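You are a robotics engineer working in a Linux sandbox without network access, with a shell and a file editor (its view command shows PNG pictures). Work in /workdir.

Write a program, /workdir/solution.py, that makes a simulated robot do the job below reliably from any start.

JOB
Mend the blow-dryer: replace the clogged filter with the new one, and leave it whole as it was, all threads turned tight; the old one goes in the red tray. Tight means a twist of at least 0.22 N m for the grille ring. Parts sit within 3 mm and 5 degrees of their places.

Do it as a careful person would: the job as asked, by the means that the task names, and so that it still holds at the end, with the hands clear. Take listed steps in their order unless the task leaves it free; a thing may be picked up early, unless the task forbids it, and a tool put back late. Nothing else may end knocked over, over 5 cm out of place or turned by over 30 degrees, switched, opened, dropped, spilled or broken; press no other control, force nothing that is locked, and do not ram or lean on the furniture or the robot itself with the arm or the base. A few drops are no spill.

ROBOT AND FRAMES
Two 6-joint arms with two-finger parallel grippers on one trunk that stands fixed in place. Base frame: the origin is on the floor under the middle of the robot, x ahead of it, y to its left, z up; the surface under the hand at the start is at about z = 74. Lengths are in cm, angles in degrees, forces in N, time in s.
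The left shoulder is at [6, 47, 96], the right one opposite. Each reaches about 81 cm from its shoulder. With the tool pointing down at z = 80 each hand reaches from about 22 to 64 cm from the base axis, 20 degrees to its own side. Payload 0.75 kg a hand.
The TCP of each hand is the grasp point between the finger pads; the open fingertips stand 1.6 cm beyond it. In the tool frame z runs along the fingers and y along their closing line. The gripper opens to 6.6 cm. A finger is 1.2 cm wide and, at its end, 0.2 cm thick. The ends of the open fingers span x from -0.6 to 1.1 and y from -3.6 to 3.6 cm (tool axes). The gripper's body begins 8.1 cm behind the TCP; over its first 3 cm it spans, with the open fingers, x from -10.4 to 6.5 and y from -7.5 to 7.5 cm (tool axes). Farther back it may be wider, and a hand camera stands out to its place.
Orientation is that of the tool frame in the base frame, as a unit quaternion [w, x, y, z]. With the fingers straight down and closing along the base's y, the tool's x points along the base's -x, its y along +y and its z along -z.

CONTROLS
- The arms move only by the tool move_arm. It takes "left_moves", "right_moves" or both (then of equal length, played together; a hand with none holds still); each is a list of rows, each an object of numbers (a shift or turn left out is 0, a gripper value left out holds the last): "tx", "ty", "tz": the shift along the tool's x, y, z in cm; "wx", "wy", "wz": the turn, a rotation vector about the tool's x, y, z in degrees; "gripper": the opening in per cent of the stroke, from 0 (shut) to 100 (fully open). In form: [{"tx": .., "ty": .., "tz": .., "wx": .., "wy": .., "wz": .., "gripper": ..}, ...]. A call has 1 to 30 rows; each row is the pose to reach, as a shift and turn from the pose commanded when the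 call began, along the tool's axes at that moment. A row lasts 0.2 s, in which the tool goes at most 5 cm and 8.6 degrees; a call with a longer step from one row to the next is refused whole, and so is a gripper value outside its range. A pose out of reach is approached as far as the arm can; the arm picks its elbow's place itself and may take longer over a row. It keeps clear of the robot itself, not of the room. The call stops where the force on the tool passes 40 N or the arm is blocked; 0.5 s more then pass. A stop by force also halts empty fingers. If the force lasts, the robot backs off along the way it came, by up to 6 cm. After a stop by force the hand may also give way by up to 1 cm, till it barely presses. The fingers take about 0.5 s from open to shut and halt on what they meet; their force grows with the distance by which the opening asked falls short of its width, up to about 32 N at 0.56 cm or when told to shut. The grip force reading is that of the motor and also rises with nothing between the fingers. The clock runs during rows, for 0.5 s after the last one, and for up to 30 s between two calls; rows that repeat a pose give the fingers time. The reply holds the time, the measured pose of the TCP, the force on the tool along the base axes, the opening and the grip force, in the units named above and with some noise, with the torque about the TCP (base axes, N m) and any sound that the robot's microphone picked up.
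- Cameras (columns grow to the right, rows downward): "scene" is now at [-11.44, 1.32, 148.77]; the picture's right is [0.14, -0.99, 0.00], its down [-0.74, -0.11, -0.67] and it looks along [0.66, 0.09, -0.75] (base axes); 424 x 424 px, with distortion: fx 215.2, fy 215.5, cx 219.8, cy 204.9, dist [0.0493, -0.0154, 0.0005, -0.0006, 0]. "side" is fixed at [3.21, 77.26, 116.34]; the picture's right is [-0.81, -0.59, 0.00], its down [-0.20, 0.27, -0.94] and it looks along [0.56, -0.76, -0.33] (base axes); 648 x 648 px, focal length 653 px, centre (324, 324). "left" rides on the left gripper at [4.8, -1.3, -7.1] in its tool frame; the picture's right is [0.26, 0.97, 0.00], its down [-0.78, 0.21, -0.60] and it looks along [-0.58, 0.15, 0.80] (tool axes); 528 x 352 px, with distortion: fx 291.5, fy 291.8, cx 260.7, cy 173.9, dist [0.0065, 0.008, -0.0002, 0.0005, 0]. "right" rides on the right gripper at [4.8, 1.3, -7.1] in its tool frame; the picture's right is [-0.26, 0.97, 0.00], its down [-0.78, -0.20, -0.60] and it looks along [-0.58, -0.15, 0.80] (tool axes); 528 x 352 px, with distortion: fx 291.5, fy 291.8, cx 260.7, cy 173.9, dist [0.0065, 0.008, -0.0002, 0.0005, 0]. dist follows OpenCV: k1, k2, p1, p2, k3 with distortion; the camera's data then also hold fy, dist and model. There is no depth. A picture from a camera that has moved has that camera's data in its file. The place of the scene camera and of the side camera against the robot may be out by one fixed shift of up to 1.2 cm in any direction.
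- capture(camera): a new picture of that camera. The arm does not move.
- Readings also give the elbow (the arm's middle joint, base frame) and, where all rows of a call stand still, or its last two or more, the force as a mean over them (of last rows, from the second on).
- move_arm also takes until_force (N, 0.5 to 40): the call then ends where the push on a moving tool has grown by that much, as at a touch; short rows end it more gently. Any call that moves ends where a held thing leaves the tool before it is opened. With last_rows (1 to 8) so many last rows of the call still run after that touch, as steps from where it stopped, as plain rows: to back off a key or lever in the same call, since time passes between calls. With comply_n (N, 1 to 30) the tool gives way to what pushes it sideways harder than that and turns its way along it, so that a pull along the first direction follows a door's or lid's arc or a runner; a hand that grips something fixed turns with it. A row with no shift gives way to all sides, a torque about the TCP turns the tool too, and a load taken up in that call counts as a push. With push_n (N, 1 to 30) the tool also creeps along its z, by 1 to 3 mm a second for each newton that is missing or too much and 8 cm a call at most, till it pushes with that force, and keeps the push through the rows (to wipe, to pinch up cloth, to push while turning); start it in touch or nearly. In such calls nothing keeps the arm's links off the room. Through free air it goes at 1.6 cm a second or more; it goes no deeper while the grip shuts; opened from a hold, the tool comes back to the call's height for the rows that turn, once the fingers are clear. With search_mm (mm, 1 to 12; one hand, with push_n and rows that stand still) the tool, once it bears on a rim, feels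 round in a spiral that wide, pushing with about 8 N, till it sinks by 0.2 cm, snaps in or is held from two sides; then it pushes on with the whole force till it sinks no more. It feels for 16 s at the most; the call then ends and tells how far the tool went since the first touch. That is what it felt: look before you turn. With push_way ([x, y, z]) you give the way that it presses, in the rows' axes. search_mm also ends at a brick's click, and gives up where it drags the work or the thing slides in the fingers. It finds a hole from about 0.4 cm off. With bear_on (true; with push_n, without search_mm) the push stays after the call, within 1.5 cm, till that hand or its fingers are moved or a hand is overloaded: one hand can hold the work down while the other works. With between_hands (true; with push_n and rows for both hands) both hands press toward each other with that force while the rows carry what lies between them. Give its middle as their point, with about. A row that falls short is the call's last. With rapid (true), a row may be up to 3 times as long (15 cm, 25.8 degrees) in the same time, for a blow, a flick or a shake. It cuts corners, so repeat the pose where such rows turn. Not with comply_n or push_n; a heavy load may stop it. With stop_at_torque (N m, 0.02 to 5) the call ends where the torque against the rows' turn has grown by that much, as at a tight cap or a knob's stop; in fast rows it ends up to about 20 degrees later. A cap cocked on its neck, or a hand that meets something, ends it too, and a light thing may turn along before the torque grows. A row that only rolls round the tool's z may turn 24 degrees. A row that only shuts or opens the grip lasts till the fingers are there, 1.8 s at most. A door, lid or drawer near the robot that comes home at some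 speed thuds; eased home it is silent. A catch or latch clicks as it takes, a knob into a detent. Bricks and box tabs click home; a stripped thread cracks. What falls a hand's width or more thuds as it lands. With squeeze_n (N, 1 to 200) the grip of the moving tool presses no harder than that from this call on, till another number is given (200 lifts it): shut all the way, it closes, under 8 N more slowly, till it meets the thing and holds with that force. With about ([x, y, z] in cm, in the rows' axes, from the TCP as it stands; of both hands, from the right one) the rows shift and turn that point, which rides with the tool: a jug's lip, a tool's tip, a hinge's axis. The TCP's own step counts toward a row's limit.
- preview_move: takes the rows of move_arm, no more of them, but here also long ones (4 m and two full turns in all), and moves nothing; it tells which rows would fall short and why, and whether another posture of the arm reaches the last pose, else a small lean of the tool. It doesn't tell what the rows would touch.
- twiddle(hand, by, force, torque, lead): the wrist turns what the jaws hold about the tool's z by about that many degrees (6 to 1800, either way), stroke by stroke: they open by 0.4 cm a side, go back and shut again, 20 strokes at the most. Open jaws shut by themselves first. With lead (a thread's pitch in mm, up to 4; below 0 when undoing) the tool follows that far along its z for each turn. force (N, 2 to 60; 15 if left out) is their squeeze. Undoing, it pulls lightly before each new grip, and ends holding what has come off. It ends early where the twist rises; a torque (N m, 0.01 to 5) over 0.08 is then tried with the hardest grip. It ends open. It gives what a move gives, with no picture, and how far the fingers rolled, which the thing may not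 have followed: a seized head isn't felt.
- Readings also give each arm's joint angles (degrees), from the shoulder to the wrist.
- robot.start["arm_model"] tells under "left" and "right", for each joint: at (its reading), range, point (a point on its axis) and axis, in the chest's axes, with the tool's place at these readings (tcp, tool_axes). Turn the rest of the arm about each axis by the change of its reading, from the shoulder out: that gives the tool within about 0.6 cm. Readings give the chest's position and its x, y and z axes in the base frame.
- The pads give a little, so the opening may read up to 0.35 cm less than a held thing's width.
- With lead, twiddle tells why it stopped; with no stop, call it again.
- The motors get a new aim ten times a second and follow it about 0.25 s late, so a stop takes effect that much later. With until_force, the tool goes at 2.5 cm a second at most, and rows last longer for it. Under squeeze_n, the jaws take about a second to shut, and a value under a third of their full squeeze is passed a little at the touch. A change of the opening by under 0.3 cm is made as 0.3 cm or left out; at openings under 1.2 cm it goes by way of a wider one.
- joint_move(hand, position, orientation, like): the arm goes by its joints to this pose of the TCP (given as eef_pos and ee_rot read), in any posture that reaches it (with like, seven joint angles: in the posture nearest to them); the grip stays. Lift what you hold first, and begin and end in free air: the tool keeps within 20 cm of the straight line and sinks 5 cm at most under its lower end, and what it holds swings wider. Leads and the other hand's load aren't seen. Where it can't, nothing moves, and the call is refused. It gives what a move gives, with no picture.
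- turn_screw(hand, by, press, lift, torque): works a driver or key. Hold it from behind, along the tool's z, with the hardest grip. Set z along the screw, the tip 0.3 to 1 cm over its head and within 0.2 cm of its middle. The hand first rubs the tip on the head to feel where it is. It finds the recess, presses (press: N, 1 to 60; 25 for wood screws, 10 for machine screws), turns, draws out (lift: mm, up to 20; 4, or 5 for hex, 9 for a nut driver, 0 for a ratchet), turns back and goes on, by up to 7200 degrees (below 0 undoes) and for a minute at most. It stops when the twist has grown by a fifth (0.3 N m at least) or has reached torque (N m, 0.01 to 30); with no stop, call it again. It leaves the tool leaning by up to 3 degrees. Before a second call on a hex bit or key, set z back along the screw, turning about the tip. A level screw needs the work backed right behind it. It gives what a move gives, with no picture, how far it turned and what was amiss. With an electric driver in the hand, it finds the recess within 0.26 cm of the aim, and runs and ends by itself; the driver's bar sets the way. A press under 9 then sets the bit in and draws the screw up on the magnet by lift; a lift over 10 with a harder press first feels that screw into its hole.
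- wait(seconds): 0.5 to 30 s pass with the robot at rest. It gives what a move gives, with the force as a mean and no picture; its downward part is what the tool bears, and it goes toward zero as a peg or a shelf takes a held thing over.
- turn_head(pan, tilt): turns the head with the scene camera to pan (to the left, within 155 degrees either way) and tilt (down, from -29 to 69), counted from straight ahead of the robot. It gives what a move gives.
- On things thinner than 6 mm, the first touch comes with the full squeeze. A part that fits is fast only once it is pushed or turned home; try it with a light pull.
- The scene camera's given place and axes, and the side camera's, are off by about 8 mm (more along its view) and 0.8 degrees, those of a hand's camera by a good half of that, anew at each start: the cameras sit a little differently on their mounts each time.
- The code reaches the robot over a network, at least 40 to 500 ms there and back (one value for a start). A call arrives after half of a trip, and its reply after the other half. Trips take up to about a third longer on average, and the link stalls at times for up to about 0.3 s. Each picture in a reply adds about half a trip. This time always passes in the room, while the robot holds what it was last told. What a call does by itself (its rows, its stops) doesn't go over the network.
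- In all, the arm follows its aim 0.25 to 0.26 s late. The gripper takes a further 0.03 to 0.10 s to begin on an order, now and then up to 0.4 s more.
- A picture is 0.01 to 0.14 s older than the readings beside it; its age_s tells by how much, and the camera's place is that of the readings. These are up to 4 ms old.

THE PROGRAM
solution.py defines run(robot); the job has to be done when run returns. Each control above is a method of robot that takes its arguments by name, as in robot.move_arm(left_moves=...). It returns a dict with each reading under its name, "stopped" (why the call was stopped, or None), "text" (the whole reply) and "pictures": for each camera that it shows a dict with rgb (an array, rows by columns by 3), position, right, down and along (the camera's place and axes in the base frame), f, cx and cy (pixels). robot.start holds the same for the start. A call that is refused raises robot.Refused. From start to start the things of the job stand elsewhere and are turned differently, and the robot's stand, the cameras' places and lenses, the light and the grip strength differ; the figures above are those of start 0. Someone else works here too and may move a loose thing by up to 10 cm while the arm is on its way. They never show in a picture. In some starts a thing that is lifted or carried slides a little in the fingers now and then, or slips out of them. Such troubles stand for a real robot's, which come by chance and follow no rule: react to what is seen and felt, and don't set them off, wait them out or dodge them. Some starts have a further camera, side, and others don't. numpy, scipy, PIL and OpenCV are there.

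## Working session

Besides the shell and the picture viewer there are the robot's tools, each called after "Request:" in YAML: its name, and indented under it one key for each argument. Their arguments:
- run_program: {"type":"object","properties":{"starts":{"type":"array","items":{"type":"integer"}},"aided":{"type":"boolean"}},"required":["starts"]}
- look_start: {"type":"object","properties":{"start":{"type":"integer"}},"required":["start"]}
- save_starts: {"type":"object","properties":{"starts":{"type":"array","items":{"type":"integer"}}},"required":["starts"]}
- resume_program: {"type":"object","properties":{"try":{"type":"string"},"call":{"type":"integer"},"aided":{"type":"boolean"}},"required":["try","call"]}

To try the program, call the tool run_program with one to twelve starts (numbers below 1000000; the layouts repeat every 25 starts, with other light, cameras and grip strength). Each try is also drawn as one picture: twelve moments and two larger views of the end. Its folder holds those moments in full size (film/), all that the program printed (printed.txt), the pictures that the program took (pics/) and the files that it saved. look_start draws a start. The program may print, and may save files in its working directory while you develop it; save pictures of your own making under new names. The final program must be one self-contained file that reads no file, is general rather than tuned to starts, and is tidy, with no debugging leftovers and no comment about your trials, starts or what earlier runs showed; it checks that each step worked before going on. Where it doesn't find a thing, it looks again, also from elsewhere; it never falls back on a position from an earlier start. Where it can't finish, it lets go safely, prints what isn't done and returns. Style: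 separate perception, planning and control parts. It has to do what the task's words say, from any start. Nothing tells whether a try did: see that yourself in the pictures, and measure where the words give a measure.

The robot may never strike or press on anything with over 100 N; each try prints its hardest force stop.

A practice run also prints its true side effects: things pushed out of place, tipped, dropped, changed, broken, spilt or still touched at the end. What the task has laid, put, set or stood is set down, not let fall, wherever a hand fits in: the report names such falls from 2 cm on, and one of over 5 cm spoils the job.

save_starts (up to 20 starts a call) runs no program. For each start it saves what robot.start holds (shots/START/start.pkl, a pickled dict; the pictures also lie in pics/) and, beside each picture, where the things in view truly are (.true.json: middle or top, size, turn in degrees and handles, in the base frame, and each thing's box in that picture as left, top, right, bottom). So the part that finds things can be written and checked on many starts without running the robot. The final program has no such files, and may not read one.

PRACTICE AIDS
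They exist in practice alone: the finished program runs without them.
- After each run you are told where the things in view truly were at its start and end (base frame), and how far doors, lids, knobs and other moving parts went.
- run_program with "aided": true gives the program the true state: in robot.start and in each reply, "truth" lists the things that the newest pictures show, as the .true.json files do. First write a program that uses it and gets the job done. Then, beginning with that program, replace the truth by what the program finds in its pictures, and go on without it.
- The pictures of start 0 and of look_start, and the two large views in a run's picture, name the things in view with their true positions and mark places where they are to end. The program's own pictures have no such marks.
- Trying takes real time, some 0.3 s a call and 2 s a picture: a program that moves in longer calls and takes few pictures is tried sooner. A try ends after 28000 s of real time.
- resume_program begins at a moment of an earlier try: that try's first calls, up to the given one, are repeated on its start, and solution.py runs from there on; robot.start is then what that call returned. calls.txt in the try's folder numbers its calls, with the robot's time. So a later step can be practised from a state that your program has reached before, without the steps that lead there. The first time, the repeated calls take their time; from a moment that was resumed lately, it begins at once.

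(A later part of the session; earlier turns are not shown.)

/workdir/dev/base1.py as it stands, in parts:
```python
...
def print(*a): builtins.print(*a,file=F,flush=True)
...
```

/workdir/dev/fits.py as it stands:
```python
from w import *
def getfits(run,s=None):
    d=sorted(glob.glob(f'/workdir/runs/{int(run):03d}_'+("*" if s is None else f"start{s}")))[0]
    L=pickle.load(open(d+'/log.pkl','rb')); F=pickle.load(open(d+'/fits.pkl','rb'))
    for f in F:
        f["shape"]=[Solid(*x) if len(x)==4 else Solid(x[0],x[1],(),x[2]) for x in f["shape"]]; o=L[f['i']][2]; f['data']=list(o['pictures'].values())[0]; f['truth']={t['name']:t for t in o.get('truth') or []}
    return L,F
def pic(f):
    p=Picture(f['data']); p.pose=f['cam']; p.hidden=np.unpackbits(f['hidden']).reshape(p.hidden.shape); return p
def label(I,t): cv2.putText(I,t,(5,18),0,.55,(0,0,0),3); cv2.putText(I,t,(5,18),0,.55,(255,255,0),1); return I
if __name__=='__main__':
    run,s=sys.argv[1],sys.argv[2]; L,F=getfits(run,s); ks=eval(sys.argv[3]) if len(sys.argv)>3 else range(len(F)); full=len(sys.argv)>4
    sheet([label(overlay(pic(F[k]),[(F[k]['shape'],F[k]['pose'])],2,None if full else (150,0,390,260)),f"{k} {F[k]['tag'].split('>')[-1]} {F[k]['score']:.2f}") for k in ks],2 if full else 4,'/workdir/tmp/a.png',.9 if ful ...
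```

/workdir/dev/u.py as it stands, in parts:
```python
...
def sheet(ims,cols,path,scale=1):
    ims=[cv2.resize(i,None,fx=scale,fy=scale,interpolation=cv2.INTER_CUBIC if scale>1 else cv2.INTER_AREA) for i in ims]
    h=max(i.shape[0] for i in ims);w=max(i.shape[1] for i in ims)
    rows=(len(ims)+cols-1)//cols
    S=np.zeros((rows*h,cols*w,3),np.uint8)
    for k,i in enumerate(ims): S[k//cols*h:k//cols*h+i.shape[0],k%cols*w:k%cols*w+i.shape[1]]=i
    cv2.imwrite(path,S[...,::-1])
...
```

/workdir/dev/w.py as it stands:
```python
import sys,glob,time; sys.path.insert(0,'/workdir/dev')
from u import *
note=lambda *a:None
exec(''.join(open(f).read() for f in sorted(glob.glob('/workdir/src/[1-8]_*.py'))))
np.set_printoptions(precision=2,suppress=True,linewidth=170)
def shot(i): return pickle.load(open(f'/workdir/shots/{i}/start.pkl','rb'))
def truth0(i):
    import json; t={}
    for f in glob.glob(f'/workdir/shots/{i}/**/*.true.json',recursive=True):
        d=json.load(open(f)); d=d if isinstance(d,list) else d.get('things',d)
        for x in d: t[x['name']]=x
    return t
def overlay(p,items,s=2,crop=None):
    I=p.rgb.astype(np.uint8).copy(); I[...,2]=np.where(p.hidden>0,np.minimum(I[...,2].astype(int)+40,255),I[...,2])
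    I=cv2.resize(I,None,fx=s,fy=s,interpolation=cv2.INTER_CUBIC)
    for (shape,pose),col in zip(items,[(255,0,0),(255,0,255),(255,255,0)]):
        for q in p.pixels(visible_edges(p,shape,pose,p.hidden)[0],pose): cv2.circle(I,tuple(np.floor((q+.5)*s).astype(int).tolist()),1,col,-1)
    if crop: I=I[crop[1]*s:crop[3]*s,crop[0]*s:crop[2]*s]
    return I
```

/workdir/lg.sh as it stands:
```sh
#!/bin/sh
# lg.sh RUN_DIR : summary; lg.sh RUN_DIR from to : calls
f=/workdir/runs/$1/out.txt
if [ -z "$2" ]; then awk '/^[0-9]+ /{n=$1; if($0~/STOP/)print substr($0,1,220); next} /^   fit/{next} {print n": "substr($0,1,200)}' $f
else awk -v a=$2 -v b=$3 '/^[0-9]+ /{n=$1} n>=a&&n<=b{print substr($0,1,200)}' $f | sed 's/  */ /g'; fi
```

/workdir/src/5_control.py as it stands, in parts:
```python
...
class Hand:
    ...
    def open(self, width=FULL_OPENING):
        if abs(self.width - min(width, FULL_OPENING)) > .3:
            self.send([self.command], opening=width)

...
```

Request:
run_program:
  starts: [206,209,210,212,213,215,220,208,207,217,218,222]
  aided: true

```text
start 206: the program ran to its end; ended at 397 s after 271 calls; force stops 0; side effects: none; picture: runs/023_start206/film.png
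truly, at the start (base frame, cm): new filter middle [54.9, 31.7, 75.2], turned 99.0 degrees; black grille middle [53.1, 15.0, 89.1], turned -90.0 degrees; grille ring middle [53.1, 15.0, 88.4], turned -90.0 degrees; scrap top [55.1, -13.0, 74.4], turned -90.0 degrees; wood-handled spoon middle [40.1, 11.0, 74.4], turned -82.0 degrees; red tray middle [55.1, -13.0, 75.3], turned -90.0 degrees; cream dryer housing middle [53.1, 9.4, 81.7], turned -90.0 degrees
truly, at the end (base frame, cm): new filter middle [53.5, 14.7, 88.7], turned 94.0 degrees; black grille middle [53.5, 14.7, 89.4], turned -91.0 degrees; grille ring middle [53.5, 14.7, 88.7], turned 25.0 degrees; clogged filter middle [55.2, -12.3, 75.6], turned -88.0 degrees; scrap top [55.2, -12.9, 74.4], turned -90.0 degrees; cream dryer housing middle [53.1, 9.3, 81.8], turned -91.0 degrees; wood-handled spoon middle [40.1, 11.0, 74.4], turned -82.0 degrees; red tray middle [55.2, -12.9, 75.3], turned -90.0 degrees
Setback: the new filter was not where it had been seen.
The dryer is mended, and the clogged filter lies in the tray.

start 209: the program ran to its end; ended at 400 s after 282 calls; force stops 0; side effects: none; picture: runs/023_start209/film.png
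truly, at the start (base frame, cm): new filter middle [58.7, 27.0, 75.2], turned -107.0 degrees; black grille middle [53.1, 15.0, 89.1], turned -90.0 degrees; grille ring middle [53.1, 15.0, 88.4], turned -90.0 degrees; scrap top [55.1, -13.0, 74.4], turned -90.0 degrees; cream dryer housing middle [53.1, 9.4, 81.7], turned -90.0 degrees; wood-handled spoon middle [40.1, 11.0, 74.4], turned -82.0 degrees; red tray middle [55.1, -13.0, 75.3], turned -90.0 degrees
truly, at the end (base frame, cm): new filter middle [53.4, 14.7, 88.7], turned -116.0 degrees; black grille middle [53.4, 14.6, 89.4], turned -87.0 degrees; grille ring middle [53.4, 14.7, 88.7], turned 25.0 degrees; clogged filter middle [54.2, -13.7, 75.6], turned -178.0 degrees; scrap top [55.1, -13.0, 74.4], turned -90.0 degrees; cream dryer housing middle [53.1, 9.3, 81.8], turned -91.0 degrees; wood-handled spoon middle [40.1, 11.0, 74.4], turned -82.0 degrees; red tray middle [55.1, -13.0, 75.3], turned -90.0 degrees
The dryer is mended, and the clogged filter lies in the tray.

start 210: the program ran to its end; ended at 416 s after 285 calls; force stops 0; side effects: none; picture: runs/023_start210/film.png
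truly, at the start (base frame, cm): new filter middle [54.6, 19.1, 75.2], turned -52.0 degrees; black grille middle [48.1, 10.0, 89.1], turned -90.0 degrees; grille ring middle [48.1, 10.0, 88.4], turned -90.0 degrees; scrap top [50.1, -18.0, 74.4], turned -90.0 degrees; cream dryer housing middle [48.1, 4.4, 81.7], turned -90.0 degrees; wood-handled spoon middle [35.1, 6.0, 74.4], turned -82.0 degrees; red tray middle [50.1, -18.0, 75.3], turned -90.0 degrees
truly, at the end (base frame, cm): new filter middle [48.3, 9.9, 88.7], turned -64.0 degrees; black grille middle [48.3, 10.0, 89.4], turned -122.0 degrees; grille ring middle [48.3, 10.0, 88.7], turned 49.0 degrees; clogged filter middle [50.5, -17.4, 75.6], turned -83.0 degrees; scrap top [50.1, -18.0, 74.4], turned -90.0 degrees; red tray middle [50.1, -18.0, 75.3], turned -90.0 degrees; cream dryer housing middle [48.2, 4.4, 81.9], turned -90.0 degrees; wood-handled spoon middle [35.1, 6.0, 74.4], turned -82.0 degrees
Setback: the ring slipped out of the fingers.
The dryer is mended, and the clogged filter lies in the tray.

start 212: the program ran to its end; ended at 426 s after 278 calls; force stops 0; side effects: none; picture: runs/023_start212/film.png
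truly, at the start (base frame, cm): new filter middle [48.9, 21.7, 75.2], turned 10.0 degrees; black grille middle [48.1, 10.0, 89.1], turned -90.0 degrees; grille ring middle [48.1, 10.0, 88.4], turned -90.0 degrees; scrap top [50.1, -18.0, 74.4], turned -90.0 degrees; cream dryer housing middle [48.1, 4.4, 81.7], turned -90.0 degrees; wood-handled spoon middle [35.1, 6.0, 74.4], turned -82.0 degrees; red tray middle [50.1, -18.0, 75.3], turned -90.0 degrees
truly, at the end (base frame, cm): new filter middle [48.3, 9.8, 88.7], turned -74.0 degrees; black grille middle [48.3, 9.8, 89.4], turned -127.0 degrees; grille ring middle [48.3, 9.7, 88.7], turned 27.0 degrees; clogged filter middle [49.4, -17.5, 75.6], turned -92.0 degrees; scrap top [50.1, -18.0, 74.4], turned -90.0 degrees; red tray middle [50.1, -18.0, 75.3], turned -90.0 degrees; cream dryer housing middle [48.1, 4.4, 81.8], turned -91.0 degrees; wood-handled spoon middle [35.1, 6.0, 74.4], turned -82.0 degrees
The dryer is mended, and the clogged filter lies in the tray.

start 213: the program ran to its end; ended at 471 s after 268 calls; force stops 0; side effects: none; picture: runs/023_start213/film.png
truly, at the start (base frame, cm): new filter middle [26.5, 28.1, 75.2], turned 38.0 degrees; black grille middle [48.1, 20.0, 89.1], turned -90.0 degrees; grille ring middle [48.1, 20.0, 88.4], turned -90.0 degrees; scrap top [50.1, -8.0, 74.4], turned -90.0 degrees; wood-handled spoon middle [35.1, 16.0, 74.4], turned -82.0 degrees; cream dryer housing middle [48.1, 14.4, 81.7], turned -90.0 degrees; red tray middle [50.1, -8.0, 75.3], turned -90.0 degrees
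truly, at the end (base frame, cm): new filter middle [48.6, 19.6, 88.7], turned 34.0 degrees; black grille middle [48.7, 19.7, 89.4], turned -123.0 degrees; grille ring middle [48.6, 19.7, 88.7], turned 30.0 degrees; clogged filter middle [49.2, -7.5, 75.6], turned 170.0 degrees; scrap top [50.1, -8.0, 74.4], turned -90.0 degrees; cream dryer housing middle [48.2, 14.3, 81.8], turned -91.0 degrees; wood-handled spoon middle [35.1, 16.0, 74.4], turned -82.0 degrees; leaflet middle [68.5, 26.5, 87.3], turned -89.0 degrees; red tray middle [50.1, -8.0, 75.3], turned -90.0 degrees
The dryer is mended, and the clogged filter lies in the tray.

start 215: the program ran to its end; ended at 694 s after 469 calls; force stops 0; side effects: none; picture: runs/023_start215/film.png
truly, at the start (base frame, cm): new filter middle [53.8, 25.7, 75.2], turned -82.0 degrees; black grille middle [48.1, 15.0, 89.1], turned -90.0 degrees; grille ring middle [48.1, 15.0, 88.4], turned -90.0 degrees; scrap top [50.1, -13.0, 74.4], turned -90.0 degrees; cream dryer housing middle [48.1, 9.4, 81.7], turned -90.0 degrees; wood-handled spoon middle [35.1, 11.0, 74.4], turned -82.0 degrees; red tray middle [50.1, -13.0, 75.3], turned -90.0 degrees
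truly, at the end (base frame, cm): new filter middle [48.6, 14.7, 88.7], turned -104.0 degrees; black grille middle [37.1, 25.4, 75.2], turned -97.0 degrees; grille ring middle [48.6, 14.7, 88.7], turned 50.0 degrees; clogged filter middle [50.4, -13.1, 75.6], turned -92.0 degrees; scrap top [50.1, -13.0, 74.4], turned -90.0 degrees; cream dryer housing middle [48.1, 9.3, 81.8], turned -92.0 degrees; wood-handled spoon middle [35.1, 11.0, 74.4], turned -82.0 degrees; red tray middle [50.1, -13.0, 75.3], turned -90.0 degrees
Setback: the ring slipped out of the fingers.
Setback: the hand cannot get at the ring.
Setback: the hand cannot get at the ring.
Setback: the ring was not where it had been seen.
Setback: the ring was not where it had been seen.
Setback: the ring was not where it had been seen.
Setback: the ring was not where it had been seen.
Setback: the ring was not where it had been seen.
The dryer is mended, and the clogged filter lies in the tray.

start 220: the program ran to its end; ended at 401 s after 258 calls; force stops 0; side effects: none; picture: runs/023_start220/film.png
truly, at the start (base frame, cm): new filter middle [34.7, 17.6, 75.2], turned -69.0 degrees; black grille middle [48.1, 15.0, 89.1], turned -90.0 degrees; grille ring middle [48.1, 15.0, 88.4], turned -90.0 degrees; scrap top [50.1, -13.0, 74.4], turned -90.0 degrees; cream dryer housing middle [48.1, 9.4, 81.7], turned -90.0 degrees; red tray middle [50.1, -13.0, 75.3], turned -90.0 degrees; wood-handled spoon middle [35.1, 11.0, 74.4], turned -82.0 degrees
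truly, at the end (base frame, cm): new filter middle [48.4, 14.8, 88.7], turned -100.0 degrees; black grille middle [48.5, 14.7, 89.4], turned -91.0 degrees; grille ring middle [48.4, 14.7, 88.7], turned 40.0 degrees; clogged filter middle [50.4, -12.4, 75.6], turned -90.0 degrees; scrap top [50.1, -13.0, 74.4], turned -90.0 degrees; cream dryer housing middle [48.1, 9.4, 81.8], turned -91.0 degrees; wood-handled spoon middle [35.1, 11.0, 74.4], turned -82.0 degrees; red tray middle [50.1, -13.0, 75.3], turned -90.0 degrees
The dryer is mended, and the clogged filter lies in the tray.

start 208: the program ran to its end; ended at 361 s after 270 calls; force stops 0; side effects: none; picture: runs/023_start208/film.png
truly, at the start (base frame, cm): new filter middle [56.1, 31.1, 75.2], turned -41.0 degrees; black grille middle [48.1, 15.0, 89.1], turned -90.0 degrees; grille ring middle [48.1, 15.0, 88.4], turned -90.0 degrees; scrap top [50.1, -13.0, 74.4], turned -90.0 degrees; cream dryer housing middle [48.1, 9.4, 81.7], turned -90.0 degrees; wood-handled spoon middle [35.1, 11.0, 74.4], turned -82.0 degrees; red tray middle [50.1, -13.0, 75.3], turned -90.0 degrees
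truly, at the end (base frame, cm): new filter middle [48.1, 15.0, 88.7], turned -40.0 degrees; black grille middle [48.1, 15.0, 89.4], turned -90.0 degrees; grille ring middle [48.1, 15.0, 88.7], turned 23.0 degrees; clogged filter middle [49.8, -13.3, 75.6], turned -91.0 degrees; scrap top [50.1, -13.0, 74.4], turned -90.0 degrees; cream dryer housing middle [48.1, 9.4, 81.9], turned -90.0 degrees; wood-handled spoon middle [35.1, 11.0, 74.4], turned -82.0 degrees; red tray middle [50.1, -13.0, 75.3], turned -90.0 degrees
The dryer is mended, and the clogged filter lies in the tray.

start 207: the program ran to its end; ended at 410 s after 269 calls; force stops 0; side effects: none; picture: runs/023_start207/film.png
truly, at the start (base frame, cm): new filter middle [50.1, 35.5, 75.2], turned -38.0 degrees; black grille middle [48.1, 15.0, 89.1], turned -90.0 degrees; grille ring middle [48.1, 15.0, 88.4], turned -90.0 degrees; scrap top [50.1, -13.0, 74.4], turned -90.0 degrees; cream dryer housing middle [48.1, 9.4, 81.7], turned -90.0 degrees; wood-handled spoon middle [35.1, 11.0, 74.4], turned -82.0 degrees; red tray middle [50.1, -13.0, 75.3], turned -90.0 degrees
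truly, at the end (base frame, cm): new filter middle [48.3, 14.8, 88.7], turned -38.0 degrees; black grille middle [48.4, 14.8, 89.4], turned -86.0 degrees; grille ring middle [48.4, 14.9, 88.7], turned 41.0 degrees; clogged filter middle [50.4, -13.5, 75.6], turned -86.0 degrees; scrap top [50.1, -13.0, 74.4], turned -90.0 degrees; cream dryer housing middle [48.1, 9.4, 81.9], turned -91.0 degrees; wood-handled spoon middle [35.1, 11.0, 74.4], turned -82.0 degrees; red tray middle [50.1, -13.0, 75.3], turned -90.0 degrees
Setback: the grille was not where it had been seen.
The dryer is mended, and the clogged filter lies in the tray.

start 217: the program ran to its end; ended at 471 s after 264 calls; force stops 0; side effects: none; picture: runs/023_start217/film.png
truly, at the start (base frame, cm): new filter middle [34.6, 26.8, 75.2], turned -104.0 degrees; black grille middle [48.1, 15.0, 89.1], turned -90.0 degrees; grille ring middle [48.1, 15.0, 88.4], turned -90.0 degrees; scrap top [50.1, -13.0, 74.4], turned -90.0 degrees; cream dryer housing middle [48.1, 9.4, 81.7], turned -90.0 degrees; wood-handled spoon middle [35.1, 11.0, 74.4], turned -82.0 degrees; red tray middle [50.1, -13.0, 75.3], turned -90.0 degrees
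truly, at the end (base frame, cm): new filter middle [48.2, 14.7, 88.7], turned -103.0 degrees; black grille middle [48.2, 14.6, 89.4], turned -89.0 degrees; grille ring middle [48.2, 14.7, 88.7], turned 45.0 degrees; clogged filter middle [49.7, -13.4, 75.6], turned 88.0 degrees; scrap top [50.1, -13.0, 74.4], turned -90.0 degrees; cream dryer housing middle [48.1, 9.3, 81.8], turned -91.0 degrees; wood-handled spoon middle [35.1, 11.0, 74.4], turned -82.0 degrees; leaflet middle [66.1, 26.4, 87.3], turned -82.0 degrees; red tray middle [50.1, -13.0, 75.3], turned -90.0 degrees
The dryer is mended, and the clogged filter lies in the tray.

start 218: the program ran to its end; ended at 404 s after 285 calls; force stops 0; side effects: none; picture: runs/023_start218/film.png
truly, at the start (base frame, cm): new filter middle [37.7, 18.4, 75.2], turned -18.0 degrees; black grille middle [48.1, 10.0, 89.1], turned -90.0 degrees; grille ring middle [48.1, 10.0, 88.4], turned -90.0 degrees; scrap top [50.1, -18.0, 74.4], turned -90.0 degrees; cream dryer housing middle [48.1, 4.4, 81.7], turned -90.0 degrees; wood-handled spoon middle [35.1, 6.0, 74.4], turned -82.0 degrees; red tray middle [50.1, -18.0, 75.3], turned -90.0 degrees
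truly, at the end (base frame, cm): new filter middle [48.5, 9.7, 88.7], turned 14.0 degrees; black grille middle [48.6, 9.7, 89.4], turned -121.0 degrees; grille ring middle [48.5, 9.7, 88.7], turned 111.0 degrees; clogged filter middle [49.6, -18.9, 75.6], turned -93.0 degrees; scrap top [50.1, -18.0, 74.4], turned -90.0 degrees; red tray middle [50.1, -18.0, 75.3], turned -90.0 degrees; cream dryer housing middle [48.1, 4.3, 81.8], turned -91.0 degrees; wood-handled spoon middle [35.1, 6.0, 74.4], turned -82.0 degrees
Setback: the clogged filter was not where it had been seen.
The dryer is mended, and the clogged filter lies in the tray.

start 222: the program ran to its end; ended at 396 s after 282 calls; force stops 0; side effects: none; picture: runs/023_start222/film.png
truly, at the start (base frame, cm): new filter middle [43.6, 32.2, 75.2], turned 128.0 degrees; black grille middle [48.1, 15.0, 89.1], turned -90.0 degrees; grille ring middle [48.1, 15.0, 88.4], turned -90.0 degrees; scrap top [50.1, -13.0, 74.4], turned -90.0 degrees; cream dryer housing middle [48.1, 9.4, 81.7], turned -90.0 degrees; wood-handled spoon middle [35.1, 11.0, 74.4], turned -82.0 degrees; red tray middle [50.1, -13.0, 75.3], turned -90.0 degrees
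truly, at the end (base frame, cm): new filter middle [48.0, 14.8, 88.7], turned 130.0 degrees; black grille middle [47.9, 14.8, 89.4], turned 159.0 degrees; grille ring middle [48.0, 14.7, 88.7], turned -21.0 degrees; clogged filter middle [49.2, -13.0, 75.6], turned -97.0 degrees; scrap top [50.1, -13.0, 74.4], turned -90.0 degrees; cream dryer housing middle [48.1, 9.4, 81.8], turned -90.0 degrees; wood-handled spoon middle [35.1, 11.0, 74.4], turned -82.0 degrees; red tray middle [50.1, -13.0, 75.3], turned -90.0 degrees
The dryer is mended, and the clogged filter lies in the tray.
```

```bash
cd /workdir && ./lg.sh 023_start215 | awk '/fit the grille/{p=1} p' | cut -c1-150 | sed 's/  */ /g'
```

```text
138: STEP fit the grille and tighten the ring
140: seated? [-13.57 24.52 -15.33] tilt[-2.7 0.1]
153: rel [ 0.04 -0.06 1.96] tilt[0.5 0.3] aim [0. 0. 0.] [ 0.47 -0.04 3.21] tilt[2.2 1.8]
156: rel [-0.02 -0.09 0.37] tilt[ 0.6 -0.6] aim [0. 0. 0.] [ 0.47 -0.04 3.21] tilt[2.1 1.8]
159: rel [-0.09 0.04 -0.55] tilt[0.6 1.3] aim [0. 0. 0.] [ 0.49 -0.05 3.2 ] tilt[2.4 2.4]
163: seated? [-0.05 0.05 -0. ] tilt[0.1 0.9]
165: seated? [-13.44 11.95 -14.95] tilt[-1.9 -0.9]
176 234 insert>go 14 [39.02 21.83 92.81] q6 39.0 w 0.0 Fz -2.5 Tz -0.01 STOP stopped in row 6 (left hand): the held thing left the tool; the commande
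177: SETBACK the ring slipped out of the fingers
178: anchor True [-0.13 0.76 0.7 0.08 -0.12 0.1 ]
181: seated? [-10.47 8.43 -14.81] tilt[-1.8 -1.4]
191: rel [-0.22 0.06 2.35] tilt[0.3 0.3] aim [-0.07 0.02 0. ] [ 0.29 -0.03 1.87] tilt[0.7 0.8]
195: rel [0.07 0.11 1.55] tilt[-0.2 -0.5] aim [-0.04 0.03 0. ] [ 0.29 -0.03 1.87] tilt[0.7 0.8]
198: rel [ 0.18 -0.09 0.83] tilt[-0.3 1.4] aim [-0.04 0.03 0. ] [ 0.31 -0.02 1.87] tilt[0.6 2.5]
201: rel [-0.01 -0.08 0.68] tilt[2.9 8.3] aim [-0.04 0.03 0. ] [ 0.42 -0.02 1.85] tilt[0.8 8.8]
204: rel [-0.06 0.1 2.54] tilt[0.8 3.2] aim [0. 0.01 0. ] [ 0.47 -0.02 1.83] tilt[ 1. 11.4]
206: rel [0.13 0.03 1.2 ] tilt[0.7 0.1] aim [-0.03 -0. 0. ] [ 0.47 -0.02 1.83] tilt[ 1. 11.4]
209: rel [-0.02 0.09 0.83] tilt[0.2 4. ] aim [-0.03 -0. 0. ] [ 0.53 -0.03 1.78] tilt[ 1.6 15.1]
211: rel [-0.02 0. 0.5 ] tilt[6.1 7.2] aim [-0.03 -0. 0. ] [ 0.57 -0.04 1.72] tilt[ 1.9 18.5]
234: seated? [ 18.86 11.85 -11.05] tilt[-85.9 -13.3]
234: SETBACK the hand cannot get at the ring
247: seated? [ 18.87 11.82 -11.05] tilt[-86.2 -13. ]
247: SETBACK the hand cannot get at the ring
264: seated? [-11.5 10.71 -14.57] tilt[-1.5 0.7]
266: SETBACK the ring was not where it had been seen
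268: seated? [-11.46 10.25 -14.61] tilt[-13.5 3. ]
270: SETBACK the ring was not where it had been seen
285: seated? [-11.63 11.02 -14.38] tilt[7.7 2.7]
287: SETBACK the ring was not where it had been seen
302: seated? [-11.5 10.72 -14.63] tilt[-1.4 0.5]
304: SETBACK the ring was not where it had been seen
318: seated? [-11.56 11.1 -14.46] tilt[9.9 1.9]
320: SETBACK the ring was not where it had been seen
341: seated? [-11.49 10.72 -14.57] tilt[-2.2 0.2]
362: seated? [-13.96 21.57 -15.06] tilt[-1.8 -0.9]
372: rel [-0.03 0.04 2.82] tilt[0.2 0.9] aim [0. 0. 0.] [ 0.39 -0.03 2.03] tilt[1.1 0.3]
376: rel [ 0.05 -0.04 1.38] tilt[-0.1 -0.7] aim [0. 0. 0.] [ 0.4 -0.03 2.02] tilt[1.1 0.5]
381: rel [ 0.06 -0.05 0.09] tilt[0.2 2. ] aim [0. 0. 0.] [ 0.43 -0.04 2.02] tilt[1.5 2.3]
385: seated? [-0.05 -0.03 0.2 ] tilt[-0.1 0.4]
394: turns 1.1216261724341243 twist 0.08
394: off home [ 0.56 -0.24 -0.43]
409: turns 0.24421462760592683 twist 0.07
409: off home [ 0.27 -0.22 -0.71]
422 644 turn_ring>turn 30 [48.51 14.23 90.17] q6 96.4 w 5.87 Fz 0.3 Tz -0.2 ne[48.5, 14.7, 88.7]y-104t3 gr[48.5, 14.7, 88.7]y66t3 STOP stopped in row 
432: turns 0.005987206825948081 twist 0.71
432: off home [ 0.28 -0.24 -0.44]
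434: anchor True [-0.1 1.7 0.63 0.09 -0.41 -0.1 ]
434: STEP put the clogged filter in the tray
457: tray [ 51.62 -13.12] [ 50.25 -13.61]
459: tray [ 50.25 -13.61] [ 50.28 -13.47]
```

```bash
cd /workdir && ./lg.sh 023_start215 196 234 | grep -v "^ fit" | cut -c1-190; cd dev; python - <<'E'
from fits import *
L,F=getfits(23,215)
ims=[]
for i in range(197,236):
    o=L[i][2]
    if o.get('pictures') and L[i][0].startswith('capture'):
        d=list(o['pictures'].values())[0]; ims.append(label(cv2.resize(np.asarray(d['rgb']).astype(np.uint8),(528,352)),str(i)))
sheet(ims[:16],4,'/workdir/tmp/a.png',.85)
E
```

```text
197 256 feel_down>trim 1 [48.84 14.19 91.41] q6 38.9 w 5.96 Fz 1.1 Tz -0.01 ne[48.6, 14.8, 88.7]y-104t3 bl[48.5, 14.7, 89.4]y-91t3 gr[48.7, 14.7, 90.2]y42t3 
198 257 feel_down>trim 1 [48.98 14.06 91.41] q6 38.8 w 5.96 Fz 5.3 Tz -0.02 ne[48.7, 14.8, 88.7]y-104t3 bl[48.7, 14.6, 89.4]y-91t3 gr[48.8, 14.6, 90.1]y42t4 
rel [ 0.18 -0.09 0.83] tilt[-0.3 1.4] aim [-0.04 0.03 0. ] [ 0.31 -0.02 1.87] tilt[0.6 2.5]
200 259 insert>turn 4 [48.86 13.9 91.24] q6 17.5 w 5.96 Fz 4.5 Tz 0.04 ne[48.6, 14.8, 88.7]y-104t3 bl[48.5, 14.6, 89.4]y-106t3 gr[48.7, 14.5, 90.0]y21t10 
201 260 feel_down>trim 1 [48.81 13.93 91.21] q6 17.1 w 5.96 Fz 6.7 Tz 0.05 ne[48.6, 14.8, 88.7]y-104t3 bl[48.5, 14.7, 89.4]y-107t3 gr[48.6, 14.6, 90.0]y21t11 
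rel [-0.01 -0.08 0.68] tilt[2.9 8.3] aim [-0.04 0.03 0. ] [ 0.42 -0.02 1.85] tilt[0.8 8.8]
203 261 insert>back_off 2 [48.83 13.92 92.6 ] q6 17.0 w 5.96 Fz -2.2 Tz -0.01 ne[48.5, 14.8, 88.7]y-104t3 bl[48.4, 14.7, 89.4]y-106t3 gr[48.6, 14.6, 91.4]y22t14 
204 263 insert>go 5 [48.59 14.05 93.25] q6 41.8 w 5.96 Fz 1.1 Tz 0.03 ne[48.5, 14.8, 88.7]y-104t3 bl[48.4, 14.7, 89.4]y-106t3 gr[48.6, 14.7, 91.9]y42t5 
rel [-0.06 0.1 2.54] tilt[0.8 3.2] aim [0. 0.01 0. ] [ 0.47 -0.02 1.83] tilt[ 1. 11.4]
206 264 insert>settle 1 [48.62 13.98 91.94] q6 43.8 w 5.96 Fz -0.5 Tz 0.01 ne[48.5, 14.8, 88.7]y-104t3 bl[48.4, 14.7, 89.4]y-106t3 gr[48.7, 14.7, 90.5]y42t3 
rel [0.13 0.03 1.2 ] tilt[0.7 0.1] aim [-0.03 -0. 0. ] [ 0.47 -0.02 1.83] tilt[ 1. 11.4]
208 265 feel_down>trim 1 [48.49 14.06 91.61] q6 43.8 w 5.96 Fz 6.6 Tz -0.01 ne[48.5, 14.8, 88.7]y-104t3 bl[48.4, 14.7, 89.4]y-106t3 gr[48.6, 14.7, 90.2]y42t3 
209 266 feel_down>trim 1 [48.53 14.01 91.51] q6 43.8 w 5.98 Fz 8.9 Tz -0.04 ne[48.5, 14.8, 88.7]y-104t3 bl[48.4, 14.7, 89.4]y-106t3 gr[48.6, 14.7, 90.2]y43t6 
rel [-0.02 0.09 0.83] tilt[0.2 4. ] aim [-0.03 -0. 0. ] [ 0.53 -0.03 1.78] tilt[ 1.6 15.1]
211 268 insert>turn 4 [48.54 13.81 91.1 ] q6 22.9 w 5.96 Fz 7.9 Tz 0.1 ne[48.5, 14.8, 88.7]y-104t2 bl[48.6, 14.6, 89.4]y-122t3 gr[48.6, 14.6, 89.8]y23t12 
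rel [-0.02 0. 0.5 ] tilt[6.1 7.2] aim [-0.03 -0. 0. ] [ 0.57 -0.04 1.72] tilt[ 1.9 18.5]
213 269 insert>back_off 2 [48.31 13.96 92.89] q6 22.5 w 5.96 Fz -3.3 Tz -0.05 ne[48.5, 14.8, 88.7]y-104t2 bl[48.3, 14.7, 91.1]y-122t3 gr[48.4, 14.7, 91.6]y23t12 
215 273 hover>go 15 [35.56 24.12 80.36] q6 77.1 w 5.96 Fz 2.1 Tz 0.06 bl[37.2, 25.4, 75.2]y-97t0 gr[36.1, 25.2, 79.1]y45t3 
217 274 set_aside>set_down 4 [35.66 23.93 77.2 ] q6 85.9 w 5.9 Fz 4.0 Tz 0.07 bl[37.1, 25.4, 75.2]y-97t0 gr[36.3, 25.2, 76.0]y54t23 
218 275 feel_down>trim 1 [35.7 23.87 77.07] q6 86.9 w 5.89 Fz 13.6 Tz 0.06 bl[37.2, 25.4, 75.2]y-97t1 gr[36.4, 25.1, 75.9]y55t25 
219 276 set_down>release 3 [35.72 23.8 77.08] q6 86.5 w 6.6 Fz -1.8 Tz 0.06 bl[37.2, 25.4, 75.2]y-97t0 gr[36.4, 25.1, 75.9]y55t25 
220 278 set_down>back_off 6 [33.92 23.35 83.27] q6 76.8 w 6.6 Fz -3.1 Tz -0.07 
222 283 stand_by>cruise 12 [ 32.22 37.85 102.52] q6 21.3 w 6.6 Fz -2.3 Tz 0.03 
224 286 survey>cruise 9 [42.89 21.15 96.98] q6 1.3 w 6.6 Fz -1.5 Tz 0.0 
226 289 find>go 14 [35.43 13.03 83.94] q6 51.7 w 6.6 Fz 2.2 Tz -0.01 
228 292 find>go 9 [30.86 -2.39 83.73] q6 65.0 w 6.6 Fz 0.5 Tz -0.03 
230 298 survey>cruise 15 [42.81 21.09 97.49] q6 76.3 w 6.6 Fz 0.7 Tz -0.04 
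232 301 find>go 13 [32.65 24.58 83.87] q6 43.6 w 6.6 Fz 2.0 Tz 0.02 
234 306 find>go 14 [62.77 27.04 83.66] q6 20.2 w 6.6 Fz 0.5 Tz -0.01 
seated? [ 18.86 11.85 -11.05] tilt[-85.9 -13.3]
SETBACK the hand cannot get at the ring
```

View /workdir/tmp/a.png

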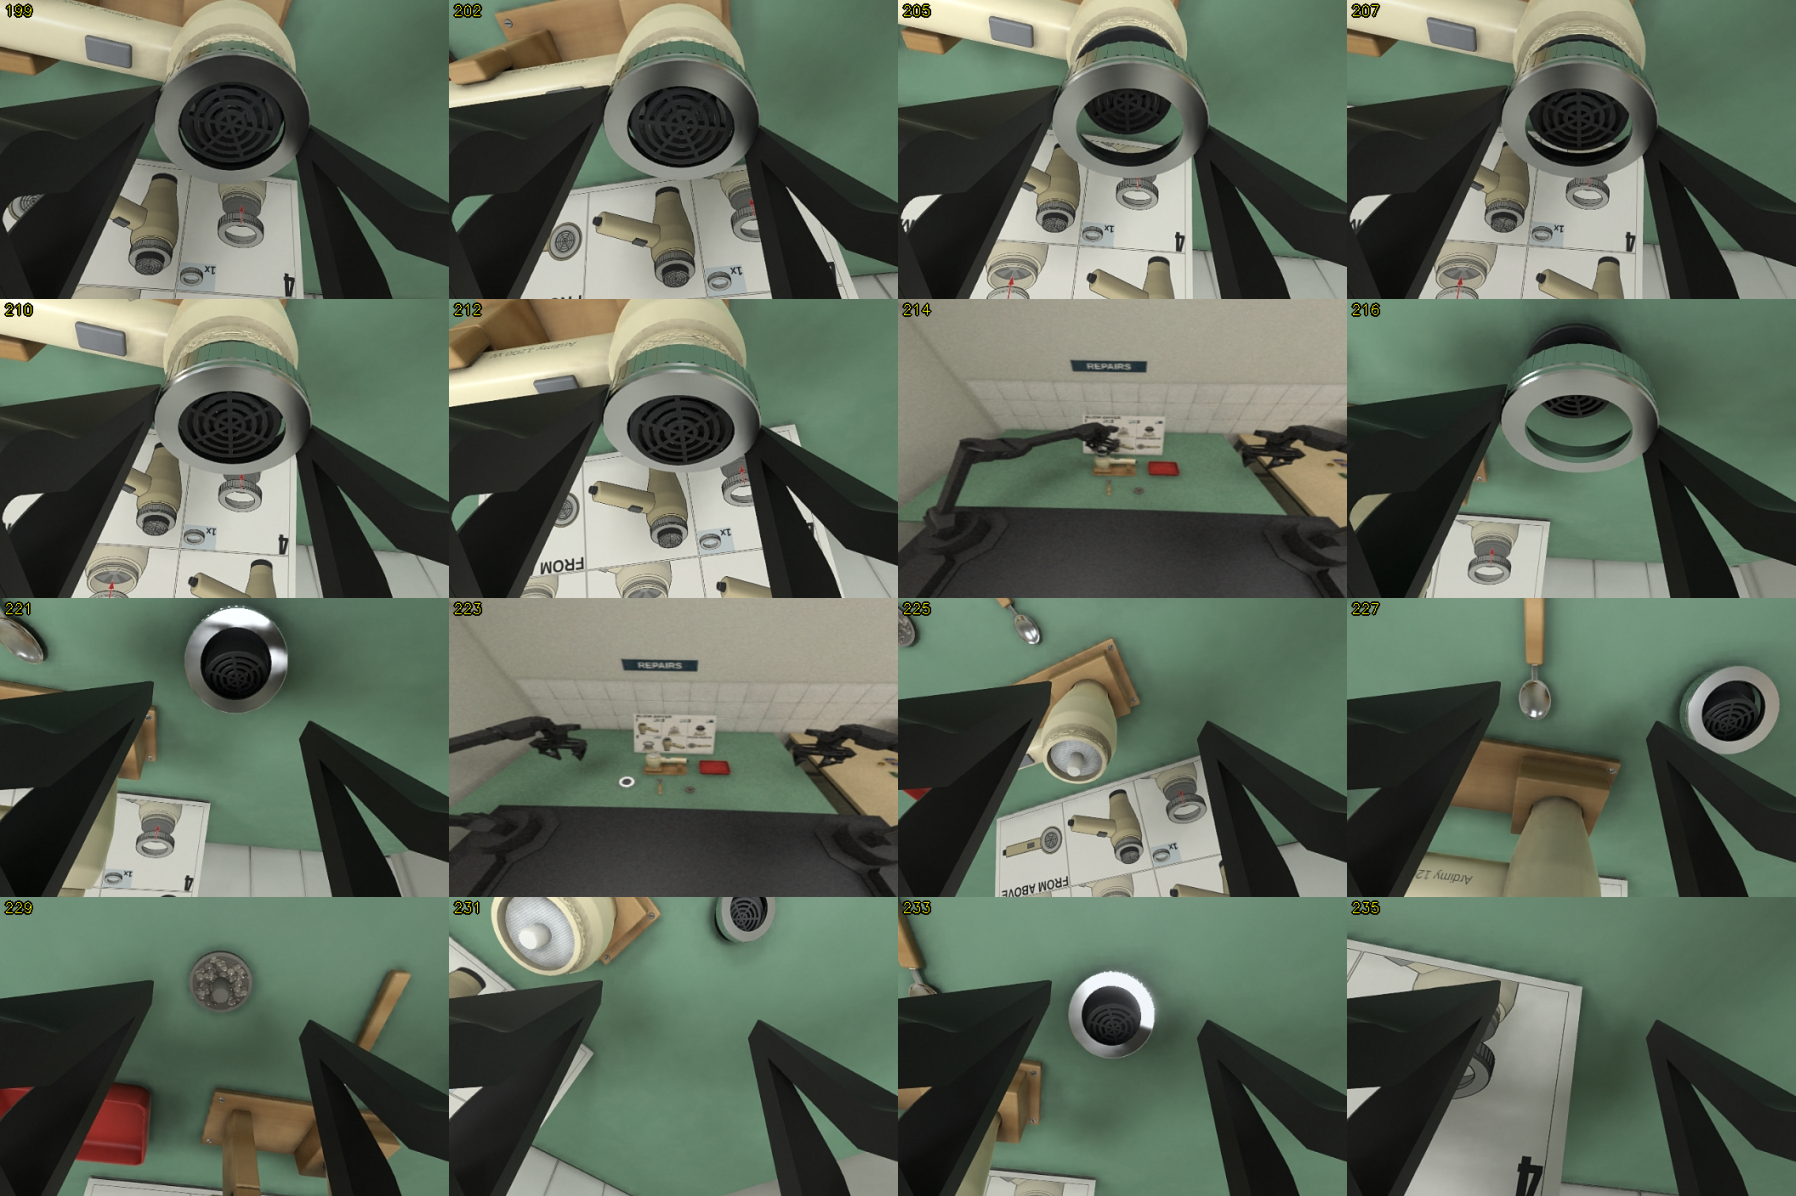

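```bash
cd /workdir && cat > ins.sh <<'E'
#!/bin/sh
# ins.sh RUN : insertion contacts
for d in /workdir/runs/$1_*; do printf "%s: " ${d##*start}; python3 - $d <<'P'
import sys,re
o=[];last=''
for l in open(sys.argv[1]+'/out.txt'):
    if re.match(r'\d+ ',l): last=l
    if l.startswith('rel '):
        v=[float(x) for x in re.findall(r'-?\d+\.\d*',l)]; w=float(last.split(' w ')[1].split()[0]); p='R' if w>5 else 'G' if w>3 else 'F'
        if 'insert>go' in last: o.append('|'+p)
        elif 'feel_down' in last or '>turn' in last:
            if p=='R' or v[2]>-.3: o.append('(%.2f %.2f %.2f t%.0f)'%(*v[:3],(v[3]**2+v[4]**2)**.5) if v[2]>.15 or p!='R' else 'in')
    if l.startswith('turns') and float(l.split()[-1])>.2: o.append('T%.2f/%s'%(float(l.split()[1]),l.split()[-1]))
print(' '.join(o))
P
done
E
chmod +x ins.sh; ./ins.sh 023
```

```text
206: |F |G |R in T-0.07/0.66
207: |F |G |R in T-0.02/0.58
208: |F |G |R (0.03 -0.06 0.53 t7) in T-0.02/0.63
209: |F |G |R in T-0.05/0.55
210: |F |G (0.01 -0.01 -0.10 t1) |R (-0.10 0.03 0.23 t1) in T0.03/0.52
212: |F |G (0.08 0.01 -0.24 t5) |R (-0.04 -0.00 0.82 t1) in T-0.05/0.61
213: |F |G (-0.04 0.15 -0.06 t1) (0.12 0.02 -0.07 t0) |R in T-0.02/0.6
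215: |F |G |R (0.18 -0.09 0.83 t1) (-0.01 -0.08 0.68 t9) |R (-0.02 0.09 0.83 t4) (-0.02 0.00 0.50 t9) |R in T0.01/0.71
217: |F |G |R in T-0.05/0.51
218: |F |G |R in T0.00/0.54
220: |F |G |R in T-0.02/0.56
222: |F |G |R (-0.25 0.02 0.88 t1) (0.09 -0.04 0.83 t1) (-0.09 0.02 0.79 t2) (0.06 -0.18 0.82 t1) (-0.03 -0.13 0.81 t2) |R (-0.00 0.12 0.85 t1) (0.03 -0.15 0.81 t1) (-0.07 -0.15 0.81 t1) in T-0.03/0.63
```

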